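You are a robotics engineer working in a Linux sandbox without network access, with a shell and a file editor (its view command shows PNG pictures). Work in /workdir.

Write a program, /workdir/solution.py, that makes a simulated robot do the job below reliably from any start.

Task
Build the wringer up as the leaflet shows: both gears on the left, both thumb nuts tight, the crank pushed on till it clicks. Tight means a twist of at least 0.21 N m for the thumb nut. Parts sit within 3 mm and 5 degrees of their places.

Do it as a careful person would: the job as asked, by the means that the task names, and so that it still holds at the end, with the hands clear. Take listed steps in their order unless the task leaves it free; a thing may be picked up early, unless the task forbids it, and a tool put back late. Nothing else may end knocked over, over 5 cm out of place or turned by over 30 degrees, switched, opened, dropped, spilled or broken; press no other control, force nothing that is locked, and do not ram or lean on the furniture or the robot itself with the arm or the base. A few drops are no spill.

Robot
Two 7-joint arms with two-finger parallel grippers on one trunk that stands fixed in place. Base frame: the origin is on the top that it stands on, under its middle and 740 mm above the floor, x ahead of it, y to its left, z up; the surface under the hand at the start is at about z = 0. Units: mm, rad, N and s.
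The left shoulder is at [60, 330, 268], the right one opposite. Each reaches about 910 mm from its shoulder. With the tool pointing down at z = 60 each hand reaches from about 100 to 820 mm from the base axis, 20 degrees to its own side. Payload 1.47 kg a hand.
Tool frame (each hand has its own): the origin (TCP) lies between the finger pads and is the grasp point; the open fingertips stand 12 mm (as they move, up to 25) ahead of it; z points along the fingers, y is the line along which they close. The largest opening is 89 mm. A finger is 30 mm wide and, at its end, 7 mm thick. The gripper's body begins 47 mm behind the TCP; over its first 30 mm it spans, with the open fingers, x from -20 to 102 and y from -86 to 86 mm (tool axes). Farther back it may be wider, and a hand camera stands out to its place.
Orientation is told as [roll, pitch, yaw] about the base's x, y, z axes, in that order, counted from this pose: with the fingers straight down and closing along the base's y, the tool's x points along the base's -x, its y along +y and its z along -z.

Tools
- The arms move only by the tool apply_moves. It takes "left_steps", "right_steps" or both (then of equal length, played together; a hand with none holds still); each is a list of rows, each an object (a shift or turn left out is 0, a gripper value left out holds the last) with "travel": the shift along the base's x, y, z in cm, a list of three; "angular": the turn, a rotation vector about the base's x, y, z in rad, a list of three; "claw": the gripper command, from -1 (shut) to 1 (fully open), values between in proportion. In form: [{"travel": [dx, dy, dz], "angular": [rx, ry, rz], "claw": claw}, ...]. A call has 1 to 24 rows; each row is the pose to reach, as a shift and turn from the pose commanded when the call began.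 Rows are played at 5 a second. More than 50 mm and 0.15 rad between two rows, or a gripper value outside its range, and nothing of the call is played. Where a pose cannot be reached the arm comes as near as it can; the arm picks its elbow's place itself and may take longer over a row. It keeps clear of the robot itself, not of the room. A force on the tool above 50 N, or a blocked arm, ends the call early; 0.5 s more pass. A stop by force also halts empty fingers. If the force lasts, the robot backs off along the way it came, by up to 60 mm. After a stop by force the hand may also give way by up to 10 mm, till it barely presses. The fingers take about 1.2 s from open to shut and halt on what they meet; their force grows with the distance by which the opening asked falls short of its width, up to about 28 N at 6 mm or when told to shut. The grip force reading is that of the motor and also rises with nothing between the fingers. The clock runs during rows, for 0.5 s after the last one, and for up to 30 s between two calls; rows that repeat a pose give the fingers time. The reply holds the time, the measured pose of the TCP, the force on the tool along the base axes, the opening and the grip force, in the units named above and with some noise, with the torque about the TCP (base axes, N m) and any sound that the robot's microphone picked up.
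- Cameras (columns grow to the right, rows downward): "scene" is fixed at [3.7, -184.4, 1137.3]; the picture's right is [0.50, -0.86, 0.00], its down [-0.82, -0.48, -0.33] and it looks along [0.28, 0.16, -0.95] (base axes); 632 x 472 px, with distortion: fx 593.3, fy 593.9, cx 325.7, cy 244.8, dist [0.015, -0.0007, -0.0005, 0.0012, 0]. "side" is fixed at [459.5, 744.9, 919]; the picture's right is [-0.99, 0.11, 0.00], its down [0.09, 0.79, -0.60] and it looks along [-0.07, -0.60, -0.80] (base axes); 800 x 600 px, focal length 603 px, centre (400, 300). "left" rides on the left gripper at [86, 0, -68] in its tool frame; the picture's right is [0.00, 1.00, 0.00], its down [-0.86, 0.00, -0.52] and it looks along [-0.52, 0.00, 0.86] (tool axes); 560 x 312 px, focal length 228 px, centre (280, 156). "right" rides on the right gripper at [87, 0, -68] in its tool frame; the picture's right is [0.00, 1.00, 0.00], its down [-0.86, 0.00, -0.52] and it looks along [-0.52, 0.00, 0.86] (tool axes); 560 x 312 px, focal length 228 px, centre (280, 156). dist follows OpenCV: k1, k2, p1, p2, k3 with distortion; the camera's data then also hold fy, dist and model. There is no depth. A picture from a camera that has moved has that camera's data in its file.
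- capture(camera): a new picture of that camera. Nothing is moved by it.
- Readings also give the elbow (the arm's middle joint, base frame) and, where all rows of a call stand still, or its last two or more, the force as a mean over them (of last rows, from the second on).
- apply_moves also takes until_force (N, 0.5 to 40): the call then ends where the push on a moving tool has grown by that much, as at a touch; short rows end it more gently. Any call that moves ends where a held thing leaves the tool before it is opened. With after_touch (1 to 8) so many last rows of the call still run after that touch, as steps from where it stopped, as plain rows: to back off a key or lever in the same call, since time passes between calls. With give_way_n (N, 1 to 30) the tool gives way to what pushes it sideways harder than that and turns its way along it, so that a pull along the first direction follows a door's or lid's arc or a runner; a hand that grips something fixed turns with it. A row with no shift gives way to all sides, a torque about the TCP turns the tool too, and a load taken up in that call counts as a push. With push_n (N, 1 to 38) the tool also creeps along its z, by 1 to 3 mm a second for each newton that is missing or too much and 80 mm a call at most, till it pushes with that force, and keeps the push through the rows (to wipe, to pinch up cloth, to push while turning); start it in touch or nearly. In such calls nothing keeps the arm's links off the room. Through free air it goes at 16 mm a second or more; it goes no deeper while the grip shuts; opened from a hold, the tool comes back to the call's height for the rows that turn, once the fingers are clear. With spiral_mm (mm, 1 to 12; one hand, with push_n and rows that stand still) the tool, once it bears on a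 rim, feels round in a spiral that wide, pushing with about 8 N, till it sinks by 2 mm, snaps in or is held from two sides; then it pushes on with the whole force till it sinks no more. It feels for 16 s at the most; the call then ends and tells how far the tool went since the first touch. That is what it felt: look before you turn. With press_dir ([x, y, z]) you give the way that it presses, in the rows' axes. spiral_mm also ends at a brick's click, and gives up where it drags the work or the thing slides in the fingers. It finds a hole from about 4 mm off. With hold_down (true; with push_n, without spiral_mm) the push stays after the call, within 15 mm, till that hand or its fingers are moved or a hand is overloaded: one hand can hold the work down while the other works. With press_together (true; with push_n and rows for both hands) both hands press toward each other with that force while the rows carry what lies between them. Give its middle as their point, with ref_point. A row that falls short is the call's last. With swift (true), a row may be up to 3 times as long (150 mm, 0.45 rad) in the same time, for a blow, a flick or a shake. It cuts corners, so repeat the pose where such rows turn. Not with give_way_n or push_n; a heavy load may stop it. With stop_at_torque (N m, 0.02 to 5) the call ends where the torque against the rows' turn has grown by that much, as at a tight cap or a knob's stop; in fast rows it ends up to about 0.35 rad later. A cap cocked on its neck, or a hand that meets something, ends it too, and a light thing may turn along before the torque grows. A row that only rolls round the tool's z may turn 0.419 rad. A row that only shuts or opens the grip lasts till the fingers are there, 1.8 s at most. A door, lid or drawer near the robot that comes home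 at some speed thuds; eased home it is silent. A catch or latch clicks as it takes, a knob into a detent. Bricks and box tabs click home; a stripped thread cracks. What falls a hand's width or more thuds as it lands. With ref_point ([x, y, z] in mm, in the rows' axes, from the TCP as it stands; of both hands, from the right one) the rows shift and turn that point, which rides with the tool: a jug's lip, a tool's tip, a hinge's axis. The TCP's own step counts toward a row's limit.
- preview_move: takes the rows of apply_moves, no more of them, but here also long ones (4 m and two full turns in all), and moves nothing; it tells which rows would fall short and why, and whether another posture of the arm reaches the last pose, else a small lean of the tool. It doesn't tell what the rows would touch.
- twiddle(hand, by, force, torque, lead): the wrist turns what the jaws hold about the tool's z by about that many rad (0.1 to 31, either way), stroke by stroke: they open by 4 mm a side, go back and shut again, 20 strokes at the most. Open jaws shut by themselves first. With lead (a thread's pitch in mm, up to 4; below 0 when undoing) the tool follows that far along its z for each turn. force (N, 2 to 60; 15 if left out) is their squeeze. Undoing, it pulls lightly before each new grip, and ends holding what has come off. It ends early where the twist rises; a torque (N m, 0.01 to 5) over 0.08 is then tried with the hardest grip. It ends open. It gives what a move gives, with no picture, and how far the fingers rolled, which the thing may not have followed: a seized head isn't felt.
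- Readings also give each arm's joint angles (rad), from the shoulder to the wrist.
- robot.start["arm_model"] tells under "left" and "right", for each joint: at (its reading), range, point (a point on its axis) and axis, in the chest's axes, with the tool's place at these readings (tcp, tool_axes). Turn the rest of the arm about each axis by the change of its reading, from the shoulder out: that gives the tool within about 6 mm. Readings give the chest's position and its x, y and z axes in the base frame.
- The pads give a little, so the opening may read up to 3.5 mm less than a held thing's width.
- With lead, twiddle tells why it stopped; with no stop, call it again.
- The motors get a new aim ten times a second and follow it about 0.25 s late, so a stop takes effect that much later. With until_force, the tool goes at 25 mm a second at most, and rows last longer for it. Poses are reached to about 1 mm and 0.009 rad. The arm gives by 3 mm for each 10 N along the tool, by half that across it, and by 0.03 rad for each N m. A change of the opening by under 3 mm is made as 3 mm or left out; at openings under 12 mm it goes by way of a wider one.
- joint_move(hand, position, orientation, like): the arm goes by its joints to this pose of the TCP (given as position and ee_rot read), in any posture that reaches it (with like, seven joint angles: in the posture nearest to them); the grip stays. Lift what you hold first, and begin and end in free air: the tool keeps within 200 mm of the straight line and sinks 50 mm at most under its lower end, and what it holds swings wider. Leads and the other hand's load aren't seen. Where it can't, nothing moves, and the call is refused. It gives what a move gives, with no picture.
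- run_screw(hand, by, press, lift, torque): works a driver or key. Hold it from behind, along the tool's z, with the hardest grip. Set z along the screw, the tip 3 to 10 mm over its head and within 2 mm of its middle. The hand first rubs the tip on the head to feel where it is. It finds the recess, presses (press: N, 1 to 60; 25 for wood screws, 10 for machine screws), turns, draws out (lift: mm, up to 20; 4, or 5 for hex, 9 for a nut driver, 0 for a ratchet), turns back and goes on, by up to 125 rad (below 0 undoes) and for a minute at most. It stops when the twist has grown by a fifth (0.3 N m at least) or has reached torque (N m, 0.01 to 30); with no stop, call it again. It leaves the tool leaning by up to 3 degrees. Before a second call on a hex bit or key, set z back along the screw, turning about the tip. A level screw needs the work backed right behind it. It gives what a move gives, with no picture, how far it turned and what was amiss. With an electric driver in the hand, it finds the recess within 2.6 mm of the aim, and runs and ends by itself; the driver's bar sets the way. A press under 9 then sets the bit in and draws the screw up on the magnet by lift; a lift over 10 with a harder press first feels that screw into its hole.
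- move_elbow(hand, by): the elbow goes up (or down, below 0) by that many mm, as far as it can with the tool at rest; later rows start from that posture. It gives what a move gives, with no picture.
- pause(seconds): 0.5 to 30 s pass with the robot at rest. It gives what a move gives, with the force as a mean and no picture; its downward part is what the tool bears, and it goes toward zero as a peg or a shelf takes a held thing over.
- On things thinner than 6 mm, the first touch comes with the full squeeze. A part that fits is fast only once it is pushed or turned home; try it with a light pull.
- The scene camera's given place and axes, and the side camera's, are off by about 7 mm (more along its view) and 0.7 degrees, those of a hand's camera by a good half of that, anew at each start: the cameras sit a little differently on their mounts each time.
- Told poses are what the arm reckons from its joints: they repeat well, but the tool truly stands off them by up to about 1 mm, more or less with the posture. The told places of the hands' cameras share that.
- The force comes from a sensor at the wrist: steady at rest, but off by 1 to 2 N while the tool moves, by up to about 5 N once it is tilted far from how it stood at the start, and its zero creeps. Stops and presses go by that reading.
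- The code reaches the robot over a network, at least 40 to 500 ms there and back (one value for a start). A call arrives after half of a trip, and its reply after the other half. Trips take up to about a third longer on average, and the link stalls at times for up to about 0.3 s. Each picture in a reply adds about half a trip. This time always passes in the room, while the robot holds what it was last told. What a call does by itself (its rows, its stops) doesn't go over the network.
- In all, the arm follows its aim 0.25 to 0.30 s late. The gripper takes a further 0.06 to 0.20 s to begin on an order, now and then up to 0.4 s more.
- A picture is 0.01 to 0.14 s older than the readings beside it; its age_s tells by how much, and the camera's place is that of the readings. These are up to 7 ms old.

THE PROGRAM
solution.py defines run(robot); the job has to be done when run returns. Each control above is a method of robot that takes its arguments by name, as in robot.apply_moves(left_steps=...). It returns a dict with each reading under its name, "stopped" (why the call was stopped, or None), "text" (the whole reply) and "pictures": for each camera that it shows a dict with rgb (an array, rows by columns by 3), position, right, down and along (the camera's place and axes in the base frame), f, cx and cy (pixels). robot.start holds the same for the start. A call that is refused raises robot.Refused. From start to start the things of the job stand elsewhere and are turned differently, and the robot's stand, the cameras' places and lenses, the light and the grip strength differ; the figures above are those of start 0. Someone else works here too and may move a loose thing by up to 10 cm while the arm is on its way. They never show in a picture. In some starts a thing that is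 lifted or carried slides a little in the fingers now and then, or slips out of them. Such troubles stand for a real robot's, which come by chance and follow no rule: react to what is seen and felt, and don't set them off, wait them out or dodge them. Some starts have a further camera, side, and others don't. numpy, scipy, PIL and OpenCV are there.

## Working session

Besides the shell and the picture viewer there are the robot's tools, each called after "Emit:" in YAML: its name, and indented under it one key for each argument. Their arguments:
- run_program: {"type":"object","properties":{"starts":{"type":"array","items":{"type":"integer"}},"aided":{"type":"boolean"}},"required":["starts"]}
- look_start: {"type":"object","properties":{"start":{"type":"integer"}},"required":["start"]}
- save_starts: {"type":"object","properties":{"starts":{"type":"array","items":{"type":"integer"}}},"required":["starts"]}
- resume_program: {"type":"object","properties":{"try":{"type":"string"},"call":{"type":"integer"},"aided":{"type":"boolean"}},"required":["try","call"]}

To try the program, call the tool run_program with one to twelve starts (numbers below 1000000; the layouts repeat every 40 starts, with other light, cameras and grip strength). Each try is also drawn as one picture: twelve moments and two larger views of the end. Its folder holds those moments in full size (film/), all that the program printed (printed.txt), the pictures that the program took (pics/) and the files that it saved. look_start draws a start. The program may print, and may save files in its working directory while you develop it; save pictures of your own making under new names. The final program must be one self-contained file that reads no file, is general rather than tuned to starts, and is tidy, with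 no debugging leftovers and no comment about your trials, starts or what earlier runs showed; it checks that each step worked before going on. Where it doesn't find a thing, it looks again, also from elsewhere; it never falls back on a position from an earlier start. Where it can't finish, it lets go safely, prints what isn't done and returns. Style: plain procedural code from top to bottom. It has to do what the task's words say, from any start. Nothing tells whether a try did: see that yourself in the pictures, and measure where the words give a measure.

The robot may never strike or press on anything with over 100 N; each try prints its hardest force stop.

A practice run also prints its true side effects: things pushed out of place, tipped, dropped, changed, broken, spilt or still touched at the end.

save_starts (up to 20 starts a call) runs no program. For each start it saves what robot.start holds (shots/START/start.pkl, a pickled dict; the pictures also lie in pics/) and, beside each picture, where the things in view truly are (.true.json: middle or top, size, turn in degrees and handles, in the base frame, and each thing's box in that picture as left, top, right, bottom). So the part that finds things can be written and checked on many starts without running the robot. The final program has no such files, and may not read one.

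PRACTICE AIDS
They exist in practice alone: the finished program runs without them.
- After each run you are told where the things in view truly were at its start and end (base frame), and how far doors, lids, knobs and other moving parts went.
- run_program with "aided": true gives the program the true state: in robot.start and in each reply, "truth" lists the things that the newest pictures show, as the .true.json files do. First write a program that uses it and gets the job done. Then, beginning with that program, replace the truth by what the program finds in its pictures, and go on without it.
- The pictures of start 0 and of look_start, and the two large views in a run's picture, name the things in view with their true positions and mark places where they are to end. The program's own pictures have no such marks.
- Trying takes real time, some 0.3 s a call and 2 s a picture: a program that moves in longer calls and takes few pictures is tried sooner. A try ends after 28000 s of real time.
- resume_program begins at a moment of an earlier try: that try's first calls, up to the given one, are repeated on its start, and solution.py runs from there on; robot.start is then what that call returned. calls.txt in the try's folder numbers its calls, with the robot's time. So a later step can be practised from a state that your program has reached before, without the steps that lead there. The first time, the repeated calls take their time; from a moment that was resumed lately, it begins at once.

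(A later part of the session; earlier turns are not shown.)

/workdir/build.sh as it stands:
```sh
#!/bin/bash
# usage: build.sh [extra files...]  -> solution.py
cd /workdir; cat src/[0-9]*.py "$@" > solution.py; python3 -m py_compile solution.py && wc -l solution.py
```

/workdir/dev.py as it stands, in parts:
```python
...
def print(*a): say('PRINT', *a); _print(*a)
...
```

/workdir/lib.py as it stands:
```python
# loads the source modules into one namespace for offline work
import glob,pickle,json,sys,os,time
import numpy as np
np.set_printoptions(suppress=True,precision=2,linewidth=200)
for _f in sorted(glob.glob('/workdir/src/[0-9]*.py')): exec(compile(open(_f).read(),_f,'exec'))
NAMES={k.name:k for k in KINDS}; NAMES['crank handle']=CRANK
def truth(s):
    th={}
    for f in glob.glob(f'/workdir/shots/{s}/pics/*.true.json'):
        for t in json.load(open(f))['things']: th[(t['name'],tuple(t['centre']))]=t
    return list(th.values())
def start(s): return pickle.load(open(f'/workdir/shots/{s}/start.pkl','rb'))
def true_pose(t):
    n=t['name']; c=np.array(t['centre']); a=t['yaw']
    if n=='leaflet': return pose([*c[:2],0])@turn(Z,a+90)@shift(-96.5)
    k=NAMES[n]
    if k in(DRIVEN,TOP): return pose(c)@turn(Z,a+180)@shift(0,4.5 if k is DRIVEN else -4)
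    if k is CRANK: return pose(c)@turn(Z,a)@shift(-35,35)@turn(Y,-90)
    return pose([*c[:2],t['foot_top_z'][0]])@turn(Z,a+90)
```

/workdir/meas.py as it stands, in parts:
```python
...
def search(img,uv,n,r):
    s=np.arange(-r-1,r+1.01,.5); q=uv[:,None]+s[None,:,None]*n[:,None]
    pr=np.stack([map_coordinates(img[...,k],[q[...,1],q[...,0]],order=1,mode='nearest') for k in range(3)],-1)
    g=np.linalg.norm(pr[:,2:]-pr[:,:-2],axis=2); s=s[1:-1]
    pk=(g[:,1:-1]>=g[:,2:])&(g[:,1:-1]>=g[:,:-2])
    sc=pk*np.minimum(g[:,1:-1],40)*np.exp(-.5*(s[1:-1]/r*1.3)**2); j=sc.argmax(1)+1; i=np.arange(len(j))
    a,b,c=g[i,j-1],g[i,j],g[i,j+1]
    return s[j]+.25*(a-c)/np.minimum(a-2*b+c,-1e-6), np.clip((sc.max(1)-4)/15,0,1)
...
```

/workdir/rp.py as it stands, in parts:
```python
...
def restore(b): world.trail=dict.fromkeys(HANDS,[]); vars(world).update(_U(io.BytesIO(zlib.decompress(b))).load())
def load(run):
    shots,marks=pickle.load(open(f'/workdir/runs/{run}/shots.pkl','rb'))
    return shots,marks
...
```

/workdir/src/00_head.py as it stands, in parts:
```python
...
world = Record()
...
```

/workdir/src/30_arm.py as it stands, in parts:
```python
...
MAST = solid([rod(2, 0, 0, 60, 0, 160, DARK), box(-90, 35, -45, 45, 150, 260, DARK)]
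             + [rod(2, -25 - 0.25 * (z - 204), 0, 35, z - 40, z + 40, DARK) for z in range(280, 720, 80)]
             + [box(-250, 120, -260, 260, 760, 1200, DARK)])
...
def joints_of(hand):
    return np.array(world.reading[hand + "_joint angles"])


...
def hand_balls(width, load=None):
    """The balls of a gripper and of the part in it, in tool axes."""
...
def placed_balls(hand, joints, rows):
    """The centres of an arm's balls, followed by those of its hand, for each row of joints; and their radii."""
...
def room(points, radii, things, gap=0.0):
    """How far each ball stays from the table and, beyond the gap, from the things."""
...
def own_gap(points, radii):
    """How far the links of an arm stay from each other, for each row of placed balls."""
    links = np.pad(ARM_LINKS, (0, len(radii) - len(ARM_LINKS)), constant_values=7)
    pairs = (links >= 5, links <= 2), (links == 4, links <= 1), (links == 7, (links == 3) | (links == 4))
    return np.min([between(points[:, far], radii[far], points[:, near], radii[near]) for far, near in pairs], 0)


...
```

```bash
cd /workdir; cat src/35_move.py
```

```text
# ---------------------------------------------------------------- moving

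def act(control, **arguments):
    """Calls a control of the robot, and notices when a carried part is gone."""
    try:
        world.reading = getattr(world.robot, control)(**arguments)
    except world.robot.Refused as reason:
        raise Refusal(str(reason)) from reason
    world.sounds += "".join(line for line in world.reading["text"].split("\n") if line.startswith("heard"))
    if control in ("joint_move", "twiddle") or world.reading["stopped"]:
        world.commanded = {hand: tool_of(hand) for hand in HANDS}
    for hand, part in world.load.items():
        gone = "left the tool" in (world.reading["stopped"] or "") and opening_of(hand) < 2
        if part is not None and (gone or opening_of(hand) < part.width - 6):
            let_go(part, sure=False)
            raise Setback(f"the {part.kind.name} left the {hand} hand")
    return world.reading


def let_go(part, sure):
    """Enters in the map that a part is no longer held."""
    world.load[part.hand] = None
    part.pose, part.hand, part.sure = tool_of(part.hand) @ part.grip, None, sure


def glide(hand, target, step=25.0, guard=None, **options):
    """Moves the tool in a straight line; tells whether it arrived without a stop."""
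    if guard:
        options["until_force"] = guard
    while True:
        start = world.commanded[hand]
        travel, spin = difference(start, target)
        count = int(max(np.linalg.norm(travel) / step, np.linalg.norm(spin) / 0.08)) + 1
        shares = np.arange(1, min(count, 24) + 1) / count
        rows = [{"travel": (travel * share / 10).tolist(), "angular": (spin * share).tolist()} for share in shares]
        expected = blend(start, target, shares[-1])
        stopped = act("apply_moves", **{hand + "_steps": rows}, **options)["stopped"]
        arrived = not stopped and apart(tool_of(hand), expected) < 6
        world.commanded[hand] = blend(expected, tool_of(hand), 0.3 if arrived else 1)
        if not arrived or count <= 24:
            return arrived


def set_opening(hand, width):
    claw = float(np.clip(2 * width / WIDE_OPEN - 1, -1, 1))
    act("apply_moves", **{hand + "_steps": [{"claw": claw}] * 2})


def travel(plan, attempts):
    """Brings a hand by its joints to the start of a planned track; tells whether it got there.

    Where the robot refuses a move, or takes another posture than the one asked, the way is planned anew.
    """
    hand, longest, refusals = plan.hand, np.inf, 0
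    for attempt in range(attempts):
        if np.abs(joints_of(hand) - plan.track[0]).max() < 0.02:
            return True
        if refusals > 1 and plan is not world.parking[hand]:
            break
        stops = route(hand, plan.track[0], longest, 110 + 40 * attempt)
        for joints in stops:
            tool, start = tool_poses(world.arms[hand], joints[None])[0], joints_of(hand)
            angles = Rotation.from_matrix(tool[:3, :3] @ FINGERS_DOWN).as_euler("xyz")
            try:
                reply = act("joint_move", hand=hand, position=tool[:3, 3].tolist(), orientation=angles.tolist(),
                            like=joints.tolist())
            except Refusal:
                longest = max(0.6 * stride(joints - start), 0.45)
                refusals += np.allclose(joints, plan.track[0])
                break
            world.trail[hand], longest = world.trail[hand][-5:] + [start], np.inf
            if reply["stopped"]:
                raise Setback(f"the {hand} arm was stopped on its way: {reply['stopped']}")
            if np.allclose(joints, plan.track[0]):
                return True
            if np.abs(joints_of(hand) - joints).max() > 0.7:
                break
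    return False


def go(plan):
    """Brings a hand to the start of a planned track, with the other arm out of the way."""
    hand, other = plan.hand, OTHER[plan.hand]
    if between(*placed_balls(hand, plan.track, plan.rows), *other_arm(hand)).min() < 0:
        park(other)
    if travel(plan, 3):
        return
    if not world.way_out[other]:
        park(other)
    if not travel(plan, 7):
        world.misses.append(plan)
        raise Setback(f"no clear way for the {hand} arm")


def park(hand):
    """Parks an arm; where it is hemmed in, the other one gives way, and then it draws straight back."""
    for attempts, retreat in ((3, 0), (5, 0), (5, 40), (7, 40)):
        if retreat:
            glide(hand, pose(retreat * unit(Z - tool_of(hand)[:3, 2])) @ world.commanded[hand], 8, guard=6)
        if travel(world.parking[hand], attempts):
            return
        if not world.way_out[OTHER[hand]]:
            travel(world.parking[OTHER[hand]], attempts)
    raise Setback(f"no clear way for the {hand} arm")


def plan_parking(hand):
    track, rows = PARKED[None], hand_balls(WIDE_OPEN)
    return Record(hand=hand, path=tool_poses(world.arms[hand], track), track=track, rows=rows,
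                  balls=claimed(hand, track, rows))


def camera_pose(target, reach, heading, dip, roll=0):
    """A camera that looks at the target from a distance, along a heading and so many degrees downward."""
    level = pose(rotation=np.column_stack([-Y, -Z, X]))
    return pose(target) @ turn(Z, heading) @ turn(Y, dip) @ level @ turn(Z, roll) @ shift(z=-reach)


def aim(hand, camera, company=None):
    """A plan that puts a hand's camera at this pose, or None."""
    tool = camera @ invert(world.lenses[hand] @ world.mounts[hand])
    return posture(hand, [tool], hand_balls(WIDE_OPEN), obstacles() + world.unknown + [CLUTTER], TRANSIT_GAP, company)


def aims(hand, target, stances, company=None):
    """The plans that look at a target from all round, for pairs of distance and dip."""
    cameras = [camera_pose(target, reach, heading, dip, roll)
               for (reach, dip), heading, roll in itertools.product(stances, range(0, 360, 45), (0, 180))]
    return list(filter(None, (aim(hand, camera, company) for camera in cameras)))


def effort(plan):
    return plan.cost + 0.15 * np.abs(plan.track[0] - joints_of(plan.hand)).max()


def go_to_any(plans):
    """Opens the hand at the first of these plans that can be reached; gives that hand in a list, or none."""
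    for plan in plans[:4]:
        with contextlib.suppress(Setback):
            go(plan)
            if opening_of(plan.hand) < WIDE_OPEN - 4:
                set_opening(plan.hand, WIDE_OPEN)
            return [plan.hand]
    return []


def view_from(plans):
    return snap(*go_to_any(plans))


def wake_up(robot):
    start = robot.start
    world.robot, world.reading, world.dice = robot, start, np.random.default_rng(0)
    world.arms = {hand: model_arm(start, hand) for hand in HANDS}
    world.mounts, world.load = {hand: np.eye(4) for hand in HANDS}, dict.fromkeys(HANDS)
    world.lenses = {hand: invert(tool_of(hand)) @ told_camera(start["pictures"][hand]) for hand in HANDS}
    world.optics = {hand: {"focal": picture["f"], "centre": np.array([picture["cx"], picture["cy"]]) - 0.5,
                           "size": np.array(picture["rgb"].shape[1::-1])}
                    for hand, picture in start["pictures"].items()}
    world.parts, world.racks, world.unknown, world.fixtures = [], [], [], [Record(shape=MAST, pose=np.eye(4))]
    world.way_out, world.trail, world.misses, world.sounds = dict.fromkeys(HANDS), dict.fromkeys(HANDS, []), [], ""
    world.commanded, world.upturned = {hand: tool_of(hand) for hand in HANDS}, False
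    world.parking = {hand: plan_parking(hand) for hand in HANDS}
```

```bash
cd /workdir; cat > solution.py <<'EOF'
import numpy as np
def run(robot):
    s = robot.start
    print(s['text'])
    hand = min(('left', 'right'), key=lambda h: np.linalg.norm(np.array(s[h + '_position']) - [360, 160, 200]))
    print('HAND', hand)
    robot.capture(camera='left'); robot.capture(camera='right')
    for k in range(3):
        r = robot.twiddle(hand=hand, by=20.0, lead=1.25, torque=0.3)
        print('-----', k)
        print('\n'.join(l for l in r['text'].split('\n') if not l.startswith(({'left': 'right', 'right': 'left'}[hand], 'chest'))))
    robot.capture(camera='left'); robot.capture(camera='right')
EOF
```

```text
(no output)
```

Emit:
resume_program:
  try: "041_start240"
  call: 618
  aided: true

```text
start 240: the program ran to its end; ended at 1446 s after 7 calls; force stops 0; side effects: wr nut0 is still touched; picture: runs/042_start240/film.png
truly, at the start (base frame, mm): drip pan middle [414.0, -258.0, 10.0], turned -69.0 degrees; bearing fork middle [448.0, -40.0, 25.0], turned 86.0 degrees; bearing fork middle [186.0, -142.0, 25.0], turned -163.0 degrees; driven roller middle [249.0, 361.0, 30.0], turned -180.0 degrees; top roller middle [323.0, 369.0, 30.0], turned -180.0 degrees; pressure block middle [132.0, -26.0, 11.0], turned -48.0 degrees; pressure block middle [412.0, -394.0, 11.0], turned 91.0 degrees; pressure spring middle [221.0, -44.0, 9.0], turned 98.0 degrees; pressure spring middle [269.0, -296.0, 9.0], turned 94.0 degrees; top bar middle [530.0, -285.0, 17.0], turned -90.0 degrees; feed board middle [416.0, 381.0, 16.0], turned -91.0 degrees; feed board middle [482.0, 375.0, 16.0], turned -90.0 degrees; thumb nut middle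 [130.0, -206.0, 7.0], turned -62.0 degrees; thumb nut middle [171.0, -294.0, 7.0], turned 136.0 degrees; crank handle middle [589.0, 391.0, 12.0], turned -10.0 degrees
truly, at the end (base frame, mm): drip pan middle [339.0, 50.0, 20.0], turned -90.0 degrees; bearing fork middle [340.0, -60.0, 101.0], turned 90.0 degrees; bearing fork middle [340.0, 160.0, 101.0], turned -90.0 degrees; driven roller middle [340.0, 45.0, 88.0], turned 180.0 degrees; top roller middle [340.0, 54.0, 124.0], turned 180.0 degrees; pressure block middle [340.0, -60.0, 141.0], turned -90.0 degrees; pressure block middle [340.0, 160.0, 141.0], turned 90.0 degrees; pressure spring middle [338.0, 160.0, 150.0], turned 158.0 degrees; pressure spring middle [341.0, -60.0, 150.0], turned 157.0 degrees; top bar middle [340.0, 51.0, 166.0], turned -90.0 degrees; feed board middle [416.0, 381.0, 16.0], turned -91.0 degrees; feed board middle [482.0, 375.0, 16.0], turned -90.0 degrees; thumb nut middle [360.0, 160.0, 180.0], turned -94.0 degrees; thumb nut middle [171.0, -294.0, 7.0], turned 136.0 degrees; crank handle middle [589.0, 391.0, 12.0], turned -10.0 degrees; leaflet middle [646.0, 88.0, 133.0], turned -90.0 degrees
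time: 1357.6
left_position: [359.9, 159.2, 199.3]
left_ee_rot: [0.011, 0.004, 0.581]
left_ft_force: [1.8, -1.6, 0.5]
left_mean force: [1.64, -1.44, 0.53]
left_moment: [0.12, 0.15, 0.2]
left_gripper_width: 88.4
left_grasp_force: 0.1
left_joint angles: [0.901, -0.408, -0.356, 2.499, -0.161, 1.045, -1.904]
left_elbow: [30.0, 397.0, 556.3]
right_position: [257.9, 162.9, 262.5]
right_ee_rot: [0.003, -0.829, 0.005]
right_ft_force: [-1.4, 1.7, 1.2]
right_mean force: [-1.31, 1.77, 1.13]
right_moment: [-0.06, 0.14, -0.06]
right_gripper_width: 88.8
right_grasp_force: 0.0
right_joint angles: [1.358, 0.117, 0.14, 1.977, -0.941, 1.175, -1.21]
right_elbow: [71.1, -244.0, 553.0]
chest position: [0.1, 0.1, 267.9]
chest axes: [[1.0, 0.0, 0.0], [0.0, 1.0, 0.0], [0.0, 0.0, 1.0]]
fingers rolled: 5.69
strokes: 5
stopped: the twist at the wrist rose to the torque asked for
HAND left
----- 0
time: 1373.1
left_position: [360.9, 158.4, 200.3]
left_ee_rot: [0.028, 0.0, 0.471]
left_ft_force: [2.4, -2.9, 0.3]
left_mean force: [2.04, -2.49, 0.27]
left_moment: [0.21, 0.19, 0.33]
left_gripper_width: 41.2
left_grasp_force: 0.0
left_joint angles: [0.909, -0.394, -0.356, 2.484, -0.169, 1.061, -2.004]
left_elbow: [33.0, 393.8, 557.0]
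fingers rolled: 0.017
strokes: 2
stopped: the twist at the wrist rose to the torque asked for
----- 1
time: 1387.5
left_position: [359.5, 153.5, 204.1]
left_ee_rot: [0.218, 0.015, 0.217]
left_ft_force: [3.5, -4.6, -1.3]
left_mean force: [3.2, -4.07, -1.09]
left_moment: [0.34, 0.1, 0.51]
left_gripper_width: 40.3
left_grasp_force: 0.0
left_joint angles: [0.956, -0.26, -0.318, 2.346, -0.222, 1.23, -2.176]
left_elbow: [58.1, 361.9, 563.7]
fingers rolled: 0.017
strokes: 2
stopped: the twist at the wrist rose to the torque asked for
----- 2
time: 1445.0
left_position: [361.3, 153.6, 212.4]
left_ee_rot: [-0.007, -0.215, 1.871]
left_ft_force: [0.0, -0.4, 1.2]
left_mean force: [0.77, -0.79, 2.17]
left_moment: [0.02, 0.03, 0.03]
left_gripper_width: 0.0
left_grasp_force: 23.3
left_joint angles: [0.606, -0.257, 0.01, 2.332, -0.141, 1.236, -0.599]
left_elbow: [40.2, 343.0, 565.1]
fingers rolled: 3.281
strokes: 4
stopped: the grip shut on nothing
```

```bash
cd /workdir; ls runs/042_start240/pics runs/042_start240/film; python3 - <<'EOF'
import cv2, glob, numpy as np
fs = sorted(glob.glob('runs/042_start240/pics/*.png'))
ims = [cv2.imread(f) for f in fs]
print([(f, i.shape) for f, i in zip(fs, ims)])
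h = [i for i in ims if i.shape[0] == 312]
rows = [np.hstack(h[k:k+2]) for k in range(0, len(h)-1, 2)]
cv2.imwrite('v/a.png', np.vstack(rows))
EOF
python3 - <<'EOF'
import re, glob
tot = []
for f in sorted(glob.glob('/workdir/runs/0[23]*/log.txt') + glob.glob('/workdir/runs/040*/log.txt')):
    acc = []; notes = []
    for l in open(f):
        m = re.search(r'twiddle (\w+) (\[.*?\]) (\[.*?\]) ([\d.]+) \|(.*)', l)
        if m:
            acc.append(float(re.search(r'rolled: ([-\d.]+)', l).group(1)))
            if 'leant' in l or float(m.group(4)) > 50 or 'stopped' in l and 'twist' not in l: notes.append(m.group(4) + m.group(5)[:90])
        if ' tighten ' in l and acc:
            tot.append((round(sum(acc), 1), f.split('/')[-2], acc, notes)); acc = []; notes = []
tot.sort()
print(len(tot)); 
for t in tot[:12] + tot[-5:]: print(t)
print([t[0] for t in tot])
for t in tot:
    if t[3]: print(t)
EOF
```

```text
runs/042_start240/film:
00_0s.png
01_42s.png
02_89s.png
03_154s.png
04_238s.png
05_335s.png
06_475s.png
07_667s.png
08_868s.png
09_1074s.png
10_1281s.png
11_1446s.png

runs/042_start240/pics:
677_left.json
677_left.png
678_right.json
678_right.png
683_left.json
683_left.png
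684_right.json
684_right.png
[('runs/042_start240/pics/677_left.png', (312, 560, 3)), ('runs/042_start240/pics/678_right.png', (312, 560, 3)), ('runs/042_start240/pics/683_left.png', (312, 560, 3)), ('runs/042_start240/pics/684_right.png', (312, 560, 3))]
131
(0.0, '040_start232', [0.0, 0.0], ['0.0 fingers rolled: 0.0 / strokes: 0 / stopped: the jaws are shut, and hold nothing', '0.0 fingers rolled: 0.0 / strokes: 0 / stopped: the jaws are shut, and hold nothing'])
(3.8, '021_start65', [3.84], ['7.8 fingers rolled: 3.84 / strokes: 2 / stopped: the grip shut on nothing'])
(4.0, '021_start65', [4.014], ['0.0 fingers rolled: 4.014 / strokes: 2 / stopped: the grip shut on nothing'])
(28.4, '021_start73', [18.5, 9.861], ['0.0 fingers rolled: 9.861 / strokes: 6 / stopped: the grip shut on nothing'])
(37.1, '030_start123', [18.675, 15.882, 2.566], [])
(37.1, '035_start208', [18.85, 15.708, 2.496], [])
(37.4, '024_start113', [18.675, 15.708, 3.019], [])
(37.4, '030_start123', [18.5, 16.406, 2.461], [])
(37.4, '031_start166', [19.373, 15.708, 2.339], [])
(37.4, '031_start182', [19.722, 15.708, 2.007], [])
(37.4, '035_start218', [18.5, 15.708, 3.194], [])
(37.5, '024_start111', [19.373, 15.708, 2.409], [])
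(41.4, '021_start59', [18.5, 15.882, 6.981], [])
(43.7, '031_start193', [18.675, 15.708, 9.303], [])
(44.0, '031_start164', [19.024, 15.708, 9.25], [])
(44.0, '040_start225', [19.024, 15.533, 9.46], [])
(45.0, '021_start65', [18.675, 15.708, 10.437, 0.175], [])
[0.0, 3.8, 4.0, 28.4, 37.1, 37.1, 37.4, 37.4, 37.4, 37.4, 37.4, 37.5, 37.5, 37.5, 37.5, 37.5, 37.5, 37.5, 37.6, 37.6, 37.6, 37.6, 37.6, 37.6, 37.6, 37.6, 37.6, 37.6, 37.6, 37.6, 37.7, 37.7, 37.7, 37.7, 37.7, 37.7, 37.7, 37.8, 37.8, 37.8, 37.8, 37.8, 37.8, 37.8, 37.8, 37.8, 37.8, 37.8, 37.8, 37.8, 37.8, 37.8, 37.8, 37.9, 37.9, 37.9, 37.9, 37.9, 37.9, 37.9, 37.9, 37.9, 37.9, 37.9, 37.9, 37.9, 37.9, 37.9, 37.9, 37.9, 37.9, 37.9, 37.9, 38.0, 38.0, 38.0, 38.1, 38.1, 38.1, 38.1, 38.2, 38.2, 38.3, 38.3, 38.3, 38.3, 38.3, 38.3, 38.4, 38.4, 38.4, 38.5, 38.7, 38.7, 38.7, 38.9, 38.9, 38.9, 39.0, 39.1, 39.1, 39.1, 39.2, 39.3, 39.3, 39.4, 39.4, 39.7, 39.9, 40.1, 40.2, 40.4, 40.5, 40.5, 40.5, 40.7, 40.7, 40.7, 40.8, 40.9, 40.9, 40.9, 41.1, 41.3, 41.3, 41.4, 41.4, 43.7, 44.0, 44.0, 45.0]
(0.0, '040_start232', [0.0, 0.0], ['0.0 fingers rolled: 0.0 / strokes: 0 / stopped: the jaws are shut, and hold nothing', '0.0 fingers rolled: 0.0 / strokes: 0 / stopped: the jaws are shut, and hold nothing'])
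(3.8, '021_start65', [3.84], ['7.8 fingers rolled: 3.84 / strokes: 2 / stopped: the grip shut on nothing'])
(4.0, '021_start65', [4.014], ['0.0 fingers rolled: 4.014 / strokes: 2 / stopped: the grip shut on nothing'])
(28.4, '021_start73', [18.5, 9.861], ['0.0 fingers rolled: 9.861 / strokes: 6 / stopped: the grip shut on nothing'])
(37.8, '035_start200', [18.326, 15.708, 3.77], ['41.3 the left upper arm leant on something, up to 5 N / fingers rolled: 15.708 / strokes: 6', '41.3 the left upper arm leant on something, up to 5 N / fingers rolled: 3.77 / strokes: 5 / st'])
(37.9, '024_start111', [18.151, 15.359, 4.381], ['41.2 the left upper arm leant on something, up to 12 N / fingers rolled: 15.359 / strokes: 6'])
(38.7, '035_start218', [18.151, 15.882, 4.695], ['41.9 the left upper arm leant on something, up to 5 N / fingers rolled: 4.695 / strokes: 7 / s'])
(38.9, '024_start77', [18.326, 15.708, 4.904], ['41.3 the left upper arm leant on something, up to 5 N / fingers rolled: 15.708 / strokes: 6', '40.6 the left upper arm leant on something, up to 6 N / fingers rolled: 4.904 / strokes: 7 / s'])
(38.9, '040_start224', [18.326, 15.533, 5.009], ['41.2 the left upper arm leant on something, up to 8 N / fingers rolled: 15.533 / strokes: 6'])
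(40.1, '021_start69', [19.373, 15.813, 4.869], ['63.4 fingers rolled: 4.869 / strokes: 5 / stopped: the twist at the wrist rose to the torque a'])
(40.5, '030_start146', [18.5, 15.708, 6.318], ['88.7 fingers rolled: 6.318 / strokes: 7 / stopped: the twist at the wrist rose to the torque a'])
(40.7, '021_start58', [18.85, 15.708, 6.161], ['40.8 the left upper arm leant on something, up to 7 N / fingers rolled: 15.708 / strokes: 6', '41.1 the left upper arm leant on something, up to 9 N / fingers rolled: 6.161 / strokes: 5 / s'])
```

View /workdir/runs/042_start240/film.png

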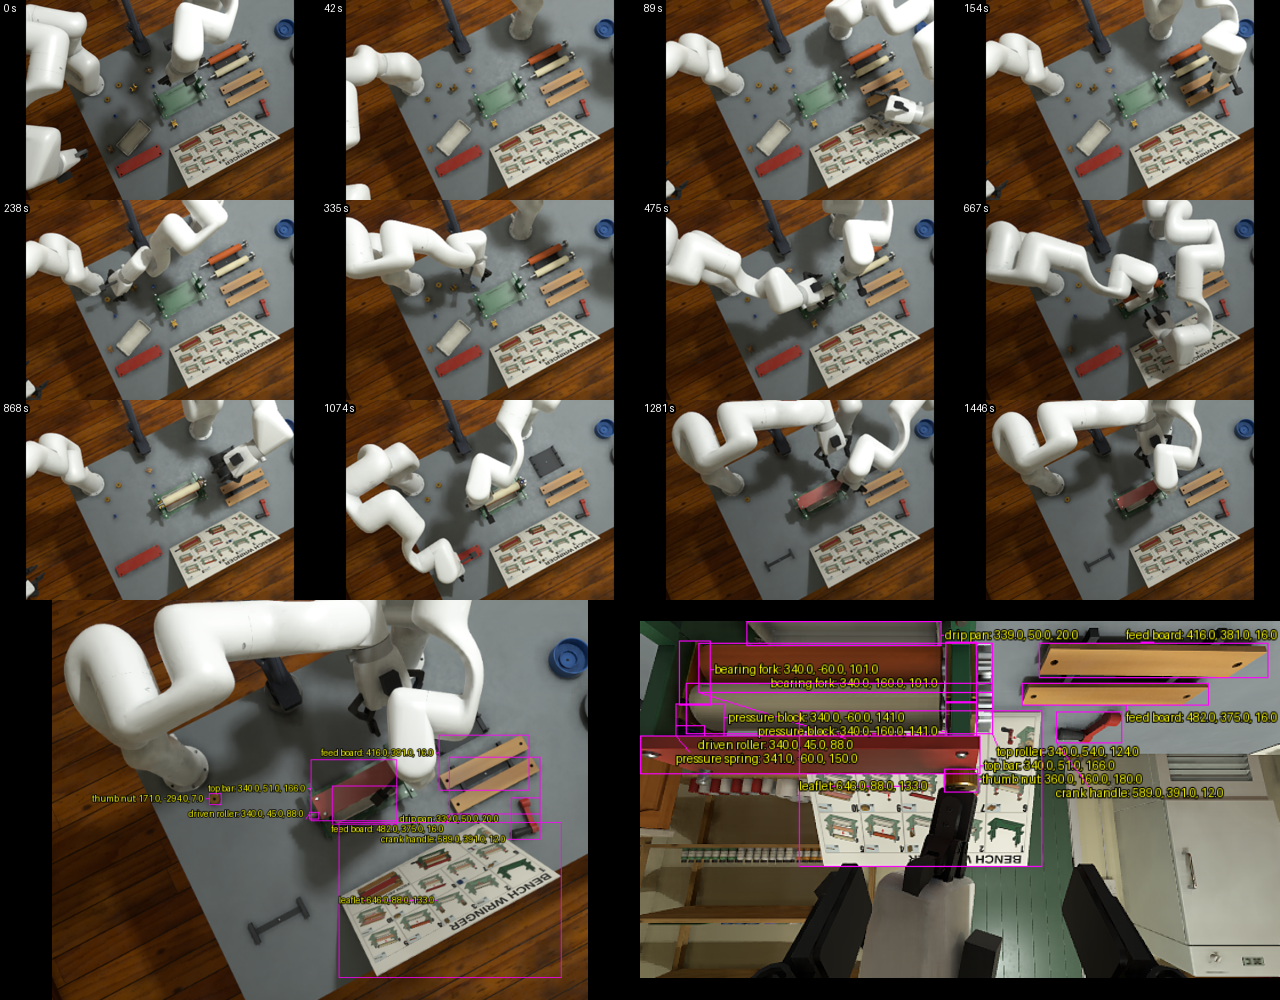

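```bash
cd /workdir; cat src/30_arm.py; grep -h "leant" runs/0[23]*/log.txt runs/040*/log.txt | cut -c1-200; cat rp.py
```

```text
# ---------------------------------------------------------------- the arms and the room that they need

# Link, place from the shoulder with all joints at zero, and radius; the left arm is the mirror image.
ARM_BALLS = np.array([
    (0, 0, 0, -290, 68), (0, 0, 0, -230, 47), (0, 0, 0, -190, 47), (0, 0, 0, -150, 47), (1, 0, 0, -100, 47),
    (1, 0, 5, -50, 51), (1, 0, 10, 0, 56), (2, 0, 68, 0, 57), (2, 0, 66, 55, 56), (2, 0, 55, 110, 55),
    (2, 0, 15, 155, 50), (2, 0, 0, 190, 48), (3, 5, 0, 225, 48), (3, 45, 10, 280, 55), (4, 52, -50, 293, 48),
    (4, 35, -52, 345, 46), (4, 0, -45, 395, 45), (4, -25, -5, 430, 47), (4, -25, 0, 465, 43),
    (5, -25, -20, 510, 32), (5, -25, -48, 550, 27), (5, -25, -48, 590, 28), (5, -25, -35, 635, 42),
    (6, -25, 20, 635, 45), (6, -65, 0, 632, 43), (6, -101, 0, 635, 45), (6, -101, 0, 675, 43),
    (6, -101, 0, 710, 41)])
ARM_LINKS = ARM_BALLS[:, 0]
MAST = solid([rod(2, 0, 0, 60, 0, 160, DARK), box(-90, 35, -45, 45, 150, 260, DARK)]
             + [rod(2, -25 - 0.25 * (z - 204), 0, 35, z - 40, z + 40, DARK) for z in range(280, 720, 80)]
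             + [box(-250, 120, -260, 260, 760, 1200, DARK)])
CLUTTER = Record(shape=solid([box(-200, 1200, -1500, 1500, -50, 45, DARK)]), pose=np.eye(4))
PARKED = np.array([1.3, -0.15, -1.9, 1.5, 0, 1.9, 0.7])
TRANSIT_GAP = 20
ARM_GAP = 25
COLUMN_GAP = 12
CARRY_STEP = 70
# Beyond these joint angles the robot tends to take another posture than the one asked.
USUAL_RANGE = np.array([(-4, 4), (-1.25, 4), (-4, 4), (-4, 4), (-2.3, 2.3), (-1.45, 4), (-4, 4)]).T


def model_arm(start, hand):
    model, chest = start["arm_model"][hand], np.array(start["chest position"])
    axes, points = unit(model["axis"]), np.array(model["point"]) + chest
    twists = np.zeros((7, 4, 4))
    twists[:, :3, :3] = [np.cross(np.eye(3), axis) for axis in axes]
    twists[:, :3, 3] = np.cross(points, axes)
    arm = Record(axes=axes, points=points, twists=twists, at=np.array(model["at"]), shoulder=points[1],
                 limits=np.clip(np.transpose(model["range"]), *USUAL_RANGE),
                 tool=pose(model["tcp"] + chest, squared_up(model["tool_axes"])))
    places = ARM_BALLS[:, 1:4] * [1, -np.sign(arm.shoulder[1]), 1] + arm.shoulder
    upright = link_poses(arm, np.zeros((1, 7)))[0]
    arm.balls = np.array([[*carry(invert(upright[link]), place), 1] for link, place in zip(ARM_LINKS, places)])
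    return arm


def link_poses(arm, joints):
    angles = (joints - arm.at)[:, :, None, None]
    steps = np.eye(4) + np.sin(angles) * arm.twists + (1 - np.cos(angles)) * (arm.twists @ arm.twists)
    links = np.tile(np.eye(4), (len(joints), 8, 1, 1))
    for index in range(7):
        links[:, index + 1] = links[:, index] @ steps[:, index]
    return links


def tool_poses(arm, joints):
    return link_poses(arm, joints)[:, 7] @ arm.tool


def jacobians(arm, joints):
    links = link_poses(arm, joints)
    tools = links[:, 7] @ arm.tool
    axes = (links[:, :7, :3, :3] @ arm.axes[:, :, None])[..., 0]
    points = (links[:, :7, :3, :3] @ arm.points[:, :, None])[..., 0] + links[:, :7, :3, 3]
    return tools, np.concatenate([np.cross(axes, tools[:, None, :3, 3] - points) / 300, axes], 2)


def solve(arm, target, joints, rounds, wrap=False):
    """Moves each row of joints the shortest way to the tool pose; also tells which got there in good shape."""
    for _ in range(rounds):
        tools, columns = jacobians(arm, joints)
        error = np.hstack([(target[:3, 3] - tools[:, :3, 3]) / 300,
                           Rotation.from_matrix(target[:3, :3] @ tools[:, :3, :3].transpose(0, 2, 1)).as_rotvec()])
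        square = columns.transpose(0, 2, 1) @ columns
        there = np.abs(error).max(1) < 1e-3
        if there.all():
            break
        step = (columns @ np.linalg.solve(square + 1e-3 * np.eye(6), error[..., None]))[..., 0]
        joints = joints + step * np.minimum(1, 0.5 / np.maximum(np.abs(step).max(1, keepdims=True), 1e-9))
        if wrap:
            joints[:, ::2] = (joints[:, ::2] + np.pi) % (2 * np.pi) - np.pi
            joints[:, 1::2] = np.clip(joints[:, 1::2], *arm.limits[:, 1::2])
    inside = ((joints > arm.limits[0] + 0.07) & (joints < arm.limits[1] - 0.07)).all(1)
    return joints, there & inside & (np.linalg.eigvalsh(square)[:, 0] > 0.1 ** 2)


def joints_of(hand):
    return np.array(world.reading[hand + "_joint angles"])


def tool_of(hand):
    angles = Rotation.from_euler("xyz", world.reading[hand + "_ee_rot"])
    return pose(world.reading[hand + "_position"], angles.as_matrix() @ FINGERS_DOWN)


def opening_of(hand):
    return float(np.clip(world.reading[hand + "_gripper_width"], 0, WIDE_OPEN))


def hand_balls(width, load=None):
    """The balls of a gripper and of the part in it, in tool axes."""
    rows = balls(gripper(round(width)))
    if load is None:
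        return rows
    held = balls(load.shape)
    return np.vstack([rows, np.column_stack([carry(load.grip, held[:, :3]), held[:, 3]])])


def placed_balls(hand, joints, rows):
    """The centres of an arm's balls, followed by those of its hand, for each row of joints; and their radii."""
    arm = world.arms[hand]
    links = link_poses(arm, joints)
    tools = links[:, 7] @ arm.tool
    own = (links[:, ARM_LINKS] @ arm.balls[:, :, None])[..., :3, 0]
    carried = rows[:, :3] @ tools[:, :3, :3].transpose(0, 2, 1) + tools[:, None, :3, 3]
    return np.concatenate([own, carried], 1), np.concatenate([ARM_BALLS[:, 4], rows[:, 3]])


def obstacles(*without):
    lying = [part for part in world.parts if part.sure and part.hand is None]
    return world.fixtures + [part for part in lying if all(part is not other for other in without)]


def room(points, radii, things, gap=0.0):
    """How far each ball stays from the table and, beyond the gap, from the things."""
    flat, size = points.reshape(-1, 3), np.broadcast_to(radii, points.shape[:-1]).reshape(-1)
    free, size = flat[:, 2] - size, size + gap
    for thing in things:
        local = carry(invert(thing.pose), flat)
        near = np.maximum(thing.shape.low - local, local - thing.shape.high).max(1) - size < 20
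        if near.any():
            free[near] = np.minimum(free[near], distance(thing.shape, local[near]) - size[near])
    return free.reshape(points.shape[:-1])


def between(points, radii, others, other_radii):
    """The least gap between two sets of balls, for each row."""
    square = ((points ** 2).sum(-1)[..., None] + (others ** 2).sum(-1)[..., None, :]
              - 2 * points @ others.swapaxes(-1, -2))
    return (np.sqrt(np.maximum(square, 0)) - radii[:, None] - other_radii).min((-1, -2))


def hand_margins(rows):
    """The fingers may come very near to things; the rest of the hand keeps a little more."""
    return np.where((rows[:, 2] > -55) & (rows[:, 3] < 10), 0.4, 3.5)


def hand_fits(tools, rows, things, gap):
    points = np.array([carry(tool, rows[:, :3]) for tool in tools])
    return room(points, rows[:, 3] + hand_margins(rows), things, gap).min() >= 0


def claimed(hand, joints, rows):
    """The balls that the other arm has to stay out of; it may come nearest to the fixed base."""
    rows = coarse(rows)
    points, radii = placed_balls(hand, joints, rows)
    gaps = np.concatenate([np.minimum(4 + 10 * ARM_LINKS, ARM_GAP), np.full(len(rows), ARM_GAP - 6)])
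    return points.reshape(-1, 3), np.tile(radii + gaps, len(joints))


def other_arm(hand):
    other = OTHER[hand]
    return claimed(other, joints_of(other)[None], hand_balls(opening_of(other), world.load[other]))


def own_gap(points, radii):
    """How far the links of an arm stay from each other, for each row of placed balls."""
    links = np.pad(ARM_LINKS, (0, len(radii) - len(ARM_LINKS)), constant_values=7)
    pairs = (links >= 5, links <= 2), (links == 4, links <= 1), (links == 7, (links == 3) | (links == 4))
    return np.min([between(points[:, far], radii[far], points[:, near], radii[near]) for far, near in pairs], 0)


def from_columns(points):
    """The level distance of points from the nearest of the arms' bases and the mast."""
    axes = [(0, 0)] + [arm.shoulder[:2] for arm in world.arms.values()]
    return np.linalg.norm(points[..., None, :2] - axes, axis=-1).min(-1)


def column_gap(tools, rows):
    """For each pose, how much farther a hand stays from the bases and the mast than the robot itself demands."""
    tools = np.asarray(tools)
    points = rows[:, :3] @ tools[:, :3, :3].transpose(0, 2, 1) + tools[:, None, :3, 3]
    aside = from_columns(points) - np.interp(points[..., 2], (100, 130), (63, 52))
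    beyond = points[..., 2] - np.clip(points[..., 2], 36, 300)
    return (np.hypot(np.maximum(aside, 0), beyond) - rows[:, 3]).min(1) - 7


def slack(hand, joints, rows, groups, gap, company=None):
    """For each row of joints, the room left beyond what is needed: to each group of things, and to the robot."""
    points, radii = placed_balls(hand, joints, rows)
    sizes = radii + np.concatenate([np.full(len(ARM_LINKS), 14), hand_margins(rows)])
    moving = slice(np.count_nonzero(ARM_LINKS < 2), None)
    return np.column_stack([*(room(points[:, moving], sizes[moving], things, gap).min(1) for things in groups),
                            own_gap(points, radii) - 6 - gap / 2,
                            column_gap(tool_poses(world.arms[hand], joints), rows) + 2 - gap,
                            between(points, radii, *(company or world.parking[OTHER[hand]].balls)) - gap / 4])


def posture(hand, path, rows, things, gap, company=None, spare=0.0):
    """The most comfortable joints that take the tool along the poses of path, or None.

    spare is the turn in rad that the last joint has to have left to either side.
    """
    arm = world.arms[hand]
    wrist = path[-1][:3, 3] - 247 * path[-1][:3, 2] - arm.shoulder
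    off_columns = column_gap(path, rows).min()
    if np.linalg.norm(wrist) > 725 or off_columns < gap - 2 or not hand_fits(path, rows, things, gap):
        return None
    heading = np.arctan2(wrist[1], wrist[0]) * arm.axes[0, 2]
    seeds = np.array([(heading - 0.5 * swivel, -0.2, swivel, 1.9, roll, bend, spin)
                      for swivel in (0, 0.5, -0.5, 1.3, -1.3) for spin in (-2.1, 0, 2.1)
                      for roll, bend in ((0, 1.5), (1.6, 1.2), (-1.6, 1.2), (0, -0.8))])
    joints, good = solve(arm, path[-1], seeds, 25, wrap=True)
    track = [joints[good & (np.abs(joints[:, 6]) < arm.limits[1, 6] - spare)]]
    for target in path[-2::-1]:
        if len(track[0]):
            joints, good = solve(arm, target, track[0], 8)
            good &= np.abs(joints - track[0]).max(1) < 0.9
            track = [step[good] for step in [joints] + track]
    track = np.stack(track, 1)
    cost = max(COLUMN_GAP - off_columns, 0)
    for miss in world.misses:
        if miss.hand == hand and (np.abs(miss.path[-1] - path[-1]) < [0.2, 0.2, 0.2, 12]).all():
            track, cost = track[np.abs(track[:, 0] - miss.track[0]).max(1) > 0.25], cost + 4
    cost += (np.abs(track[:, -1]) @ [0.1, 0, 0.6, 0, 0.4, 0, 0.1]
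             + 3 * np.maximum(0.35 - np.minimum(track - arm.limits[0], arm.limits[1] - track).min(1), 0).sum(1))
    cost += 0.15 * np.maximum(25 - own_gap(*placed_balls(hand, track[:, -1], rows)), 0) + 2 * (track[:, -1, 3] > 2.75)
    for index in np.argsort(cost)[:20]:
        if slack(hand, track[index], rows, [things], gap, company).min() >= 0:
            return Record(hand=hand, path=path, track=track[index], cost=cost[index], rows=rows)
    return None


def stride(changes):
    return np.linalg.norm(changes * [1, 1, 1, 1, 0.7, 0.7, 0.4], axis=-1)


def steady(tools, leash):
    """Which poses keep a load about upright and within a leash of the way between the first two."""
    places, tilts = tools[:, :3, 3], np.arccos(np.clip(-tools[:, 2, 2], -1, 1))
    offsets = (places - places[0])[:, :2]
    along = np.clip(offsets @ offsets[1] / (offsets[1] @ offsets[1] + 1), 0, 1)
    astray = np.linalg.norm(offsets - along[:, None] * offsets[1], axis=1)
    return (tilts < tilts[:2].max() + 0.4) & (np.maximum(astray, places[:, 2] - places[:2, 2].max()) < leash)


def detours(arm, start, goal):
    """Postures that hold the tool beside the frame, turned as on the way from one posture to another."""
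    found = []
    for share, (x, y) in itertools.product((0.25, 0.75), itertools.product((-135, 0, 135), (-175, 0, 175))):
        joints = (start + share * (goal - start))[None]
        tool = tool_poses(arm, joints)[0]
        tool[:3, 3] = carry(world.frame.pose, np.array([x, y, max(tool[2, 3], 140)]))
        joints, good = solve(arm, tool, joints, 15)
        found += list(joints[good])
    return np.reshape(found, (-1, 7))


def carries(arm, nodes):
    """For joint moves between each two postures: how far the tool goes, and how far of that over hazards."""
    joints = nodes[:, None] + np.linspace(0, 1, 9)[:, None, None, None] * (nodes - nodes[:, None])
    places = np.array([tool_poses(arm, stage.reshape(-1, 7))[:, :3, 3] for stage in joints])
    below = ((places[1:] + places[:-1]) / 2 - map_cells(0)[0, 0]) / MAP_CELL
    steps = np.linalg.norm(np.diff(places, axis=0), axis=2)
    return np.sum([steps, steps * sample(world.hazards, below[..., 1::-1])], 1).reshape(2, len(nodes), -1)


def route(hand, goal, longest, leash):
    """Postures from here to the goal with clear, straight joint moves between them; none if there is no way.

    longest limits the stride of the first move. Near an end that stands close to something, the way may
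    come as close to that. A load is carried in short moves, and round the hazards.
    """
    arm, start = world.arms[hand], joints_of(hand)
    rows, company = hand_balls(opening_of(hand), world.load[hand]), other_arm(hand)
    groups = obstacles(), world.unknown + [CLUTTER]
    nodes = [goal, *world.trail[hand]]
    for end, height in itertools.product((start, goal), (70, 180, 300)):
        nodes.append(solve(arm, shift(z=height) @ tool_poses(arm, end[None])[0], end[None], 10)[0][0])
    count = 1200 if world.load[hand] else 300
    shares = world.dice.uniform(-0.1, 1.1, (count, 7))
    scatter = world.dice.normal(size=(count, 7)) * np.linspace(0.1, 0.9, count)[:, None]
    nodes = np.vstack([nodes, start + shares * (goal - start) + scatter])
    nodes = np.vstack([start, np.clip(nodes, arm.limits[0] + 0.03, arm.limits[1] - 0.03)])
    if world.load[hand]:
        nodes = np.insert(nodes[steady(tool_poses(arm, nodes), leash)], 2, detours(arm, start, goal), 0)
    free = np.concatenate([slack(hand, nodes[first:first + 30], rows, groups, TRANSIT_GAP, company)
                           for first in range(0, len(nodes), 30)])
    keep = np.flatnonzero((free >= 0).all(1) | (np.arange(len(nodes)) < 2))[:70]
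    nodes, free = nodes[keep], np.minimum(free[keep], 0)
    carried, risked = carries(arm, nodes) if world.load[hand] else np.zeros((2, len(nodes), len(nodes)))
    lengths = stride(nodes[:, None] - nodes) + 0.5 + carried / 500 + risked / 35
    lengths[0, stride(nodes - start) > longest] = np.inf

    @functools.cache
    def clear(first, second):
        sweep = np.abs(nodes[second] - nodes[first]) @ [600, 600, 500, 500, 300, 300, 130]
        share = np.linspace(0, 1, int(sweep / 25) + 3)
        joints = nodes[first] + share[:, None] * (nodes[second] - nodes[first])
        places = tool_poses(arm, joints)[:, :3, 3]
        if (np.linalg.norm(places - places[0] - share[:, None] * (places[-1] - places[0]), axis=1).max() > 170
                or places[:, 2].min() < min(places[0, 2], places[-1, 2]) - 35):
            return False
        covered = np.linalg.norm(places[:, None] - places[[0, -1]], axis=2, keepdims=True)
        allowed = np.minimum((free[[first, second]] - 2 + 0.15 * covered).min(1), 0)
        return all((slack(hand, joints[part::4], rows, groups, TRANSIT_GAP, company) >= allowed[part::4]).all()
                   for part in range(min(4, len(joints))))

    for _ in range(500):
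        before = shortest_path(lengths, indices=0, return_predecessors=True)[1]
        if before[1] < 0:
            break
        chain = [1]
        while chain[0]:
            chain.insert(0, before[chain[0]])
        closed = next((leg for leg in itertools.pairwise(chain) if not clear(*sorted(leg))), None)
        if closed is None:
            return np.vstack([np.linspace(*nodes[[first, second]], int(carried[first, second] / CARRY_STEP) + 2)[1:]
                              for first, second in itertools.pairwise(chain)])
        lengths[closed] = lengths[closed[::-1]] = np.inf
    return []


[610 1481]    twiddle left [359.8, -60.0, 202.6] [-0.4, -0.1, 0.2] 40.8 | the left upper arm leant on something, up to 7 N / fingers rolled: 15.708 / strokes: 6
[611 1544]    twiddle left [360.4, -60.1, 201.3] [-0.2, -0.2, -0.1] 41.1 | the left upper arm leant on something, up to 9 N / fingers rolled: 6.161 / strokes: 5 / stopped: the twist at the wrist rose 
[362 730]    joint_move right [204.8, -150.0, 302.8] [-0.8, 0.2, -0.2] 30.7 | the right wrist leant on something, up to 38 N / stopped (right hand): the arm was blocked; the commanded pose is now the 
[700 1422]    twiddle left [360.1, -59.6, 199.0] [-0.9, 0.3, 0.1] 41.2 | the left upper arm leant on something, up to 12 N / fingers rolled: 15.359 / strokes: 6
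[579 1401]    twiddle left [359.3, -60.1, 199.6] [0.1, -0.4, -0.9] 41.3 | the left upper arm leant on something, up to 5 N / fingers rolled: 15.708 / strokes: 6
[580 1462]    apply_moves left [359.7, -60.1, 199.3] [-0.2, -0.4, -1.0] 41.3 | the left upper arm leant on something, up to 6 N
[581 1463]    twiddle left [359.3, -60.0, 198.0] [-0.2, -0.4, -0.6] 40.6 | the left upper arm leant on something, up to 6 N / fingers rolled: 4.904 / strokes: 7 / stopped: the twist at the wrist rose 
[681 1320]    twiddle left [360.2, -60.7, 199.8] [-0.5, 0.2, 0.5] 41.3 | the left upper arm leant on something, up to 5 N / fingers rolled: 15.708 / strokes: 6
[682 1382]    apply_moves left [360.3, -59.6, 199.9] [-0.6, 0.4, 0.4] 41.3 | the left upper arm leant on something, up to 5 N
[683 1383]    twiddle left [360.2, -60.0, 198.9] [-0.7, 0.0, 0.4] 41.3 | the left upper arm leant on something, up to 5 N / fingers rolled: 3.77 / strokes: 5 / stopped: the twist at the wrist rose to 
[663 1573]    twiddle left [359.7, -59.6, 199.0] [0.4, 0.5, -0.3] 41.9 | the left upper arm leant on something, up to 5 N / fingers rolled: 4.695 / strokes: 7 / stopped: the twist at the wrist rose to
[732 1536]    twiddle left [359.6, -59.6, 201.2] [0.1, 0.2, 0.0] 41.2 | the left upper arm leant on something, up to 8 N / fingers rolled: 15.533 / strokes: 6
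# offline replay of a dev run
from lib import *
import zlib,io,__main__
class _U(pickle.Unpickler):
    def persistent_load(s, p): k = (KINDS + [FRAME])[p[1]]; return k if p[0] == 'k' else k.shape
def rv(m): return np.r_[m[:3, 3], np.degrees(Rotation.from_matrix(m[:3, :3]).as_rotvec())]
def restore(b): world.trail=dict.fromkeys(HANDS,[]); vars(world).update(_U(io.BytesIO(zlib.decompress(b))).load())
def load(run):
    shots,marks=pickle.load(open(f'/workdir/runs/{run}/shots.pkl','rb'))
    return shots,marks
def pic(sh): return {**sh[2],'rgb':cv2.imdecode(sh[2]['rgb'],1)}
def view_of(sh):
    world.reading=sh[3]; v=make_view(sh[1],pic(sh)); v.rgb=pic(sh)['rgb']; v.truth=sh[4]; v.n=sh[0]; return v
def at(shots,marks,name,n):
    "restore the last mark of that name at or before call n; give the first group of views after it"
    m=[m for m in marks if m[0]==name and m[1]<=n][-1]; restore(m[2])
    g=[s for s in shots if s[0]>m[1]]; vs=[g[0]]+[s for s in g[1:2] if s[0]==g[0][0]+1]
    return [view_of(s) for s in vs]
def overlay(v,things,k=3,others=(),box=None,dots=True):
    im=cv2.resize(v.rgb[...,::-1],None,fx=k,fy=k,interpolation=cv2.INTER_CUBIC); allp=[]
    for i,t in enumerate(things):
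        e=visible_edges(v,t,[o for o in (*things,*others) if o is not t])
        if i==0: allp=e.pixels
        if dots:
          for p,c in zip(e.pixels,e.contour):
            cv2.circle(im,tuple(np.round((p+.5)*k*4-2).astype(int)),4,[(255,0,255) if c else (255,255,0),(0,255,255)][min(i,1)],-1,shift=2)
    if box and len(allp):
        c=(allp.min(0)+allp.max(0))/2*k; x0=int(np.clip(c[0]-box[0]/2,0,im.shape[1]-box[0])); y0=int(np.clip(c[1]-box[1]/2,0,im.shape[0]-box[1])); im=im[y0:y0+box[1],x0:x0+box[0]]
    elif box: im=cv2.resize(im,box)
    return im
def mosaic(ims,cols,name='v/a.png',k=1):
    ims=[cv2.resize(i,None,fx=k,fy=k,interpolation=cv2.INTER_AREA if k<1 else cv2.INTER_CUBIC) if k!=1 else i for i in ims]
    while len(ims)%cols: ims.append(0*ims[0])
    cv2.imwrite(name,np.vstack([np.hstack(ims[i:i+cols]) for i in range(0,len(ims),cols)]))
def held(): return next(p for p in world.load.values() if p)
def tr(v,name): return [(t['centre'],t['yaw'],t.get('tilt')) for t in v.truth or [] if t['name']==name]
```

```bash
cd /workdir; ./build.sh; cat > t_x.py <<'EOF'
from rp import *
for run, n in (('040_start224', 732), ('035_start200', 681), ('035_start218', 663), ('024_start111', 700), ('024_start77', 579)):
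    try:
        shots, marks = load(run)
    except Exception as e:
        print(run, e); continue
    m = [m for m in marks if m[1] <= n][-1]; restore(m[2])
    before = [s for s in shots if s[0] < n][-1]; after = [s for s in shots if s[0] > n][0]
    for s in (before, after):
        world.reading = s[3]
        pl, rl = placed_balls('left', joints_of('left')[None], hand_balls(41))
        pr, rr = placed_balls('right', joints_of('right')[None], hand_balls(89))
        d = np.linalg.norm(pl[0][:, None] - pr[0], axis=2) - rl[:, None] - rr
        up = slice(7, 14)
        i, j = np.unravel_index(d[up].argmin(), d[up].shape)
        print(run, s[0], 'L', joints_of('left').round(2), 'elbow', s[3]['left_elbow'], 'R', joints_of('right').round(2), s[3]['right_elbow'], s[3]['right_position'])
        print('    upper-other', d[up].min().round(), i + 7, j, 'any', d.min().round(), 'mast', room(pl[0][up], rl[up], [Record(shape=MAST, pose=np.eye(4))]).round(), 'own', own_gap(pl, rl).round())
EOF
python3 t_x.py
```

```text
2298 solution.py
040_start224 725 L [ 0.94  0.08 -0.02  1.98  0.    1.08 -0.14] elbow [106.1, 269.0, 556.0] R [ 1.55  0.61 -0.    1.79 -0.97  2.07  2.56] [64.8, -120.1, 479.0] [277.1, 22.8, 220.1]
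    upper-other 33.0 8 22 any 33.0 mast [188. 194. 212. 249. 260. 225. 162.] own [200.]
040_start224 739 L [ 0.62  0.07  0.31  1.92 -0.03  1.16  1.62] elbow [109.0, 276.1, 556.9] R [ 1.55  0.61 -0.    1.79 -0.97  2.07  2.56] [64.8, -120.1, 479.0] [277.1, 22.9, 220.1]
    upper-other 12.0 7 24 any 12.0 mast [173. 181. 207. 251. 261. 226. 161.] own [200.]
035_start200 [Errno 2] No such file or directory: '/workdir/runs/035_start200/shots.pkl'
035_start218 [Errno 2] No such file or directory: '/workdir/runs/035_start218/shots.pkl'
024_start111 [Errno 2] No such file or directory: '/workdir/runs/024_start111/shots.pkl'
024_start77 [Errno 2] No such file or directory: '/workdir/runs/024_start77/shots.pkl'
```

```bash
cd /workdir; cat runs/041_start239/pics/$(ls runs/041_start239/pics | grep json | tail -1) | head -c 700; echo; cat > t_spring.py <<'EOF'
import sys, glob, json, cv2, numpy as np
rows = []
for arg in sys.argv[1:]:
    run, x, y = arg.split(':'); seat = np.array([float(x), float(y), 148.])
    fs = sorted((f for f in glob.glob(f'runs/{run}/pics/*.json') if 'left' in f or 'right' in f), key=lambda f: int(f.split('/')[-1].split('_')[0]))
    got = []
    for f in fs[::-1]:
        c = json.load(open(f)); d = seat - c['position']; z = d @ c['along']
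        if z < 60: continue
        u, v = c['f'] * (d @ c['right']) / z + c['cx'], c['f'] * (d @ c['down']) / z + c['cy']
        r = int(45 * c['f'] / z)
        if r < u < 560 - r and r < v < 312 - r and -d[2] / np.linalg.norm(d) < 0.45 and z < 420:
            im = cv2.imread(f[:-4] + 'png')[int(v) - r:int(v) + r, int(u) - r:int(u) + r]
            im = cv2.resize(im, (200, 200), interpolation=cv2.INTER_CUBIC)
            cv2.putText(im, run[-3:] + ' ' + f.split('/')[-1][:-5], (2, 12), 0, 0.45, (0, 255, 255)); got.append(im)
        if len(got) == 6: break
    rows.append(np.hstack(got + [np.zeros((200, 200, 3), np.uint8)] * (6 - len(got))))
cv2.imwrite('v/a.png', np.vstack(rows))
EOF
python3 t_spring.py 041_start239:340:160 041_start242:340:160 041_start243:290:10
```

```text
{"position": [338.4, -206.8, 202.3], "right": [1.0, -0.0064, 0.0081], "down": [-0.0003, -0.8067, -0.5909], "along": [0.0103, 0.5909, -0.8067], "f": 227.7, "cx": 280.0, "cy": 156.0, "age_s": 0.09}
```

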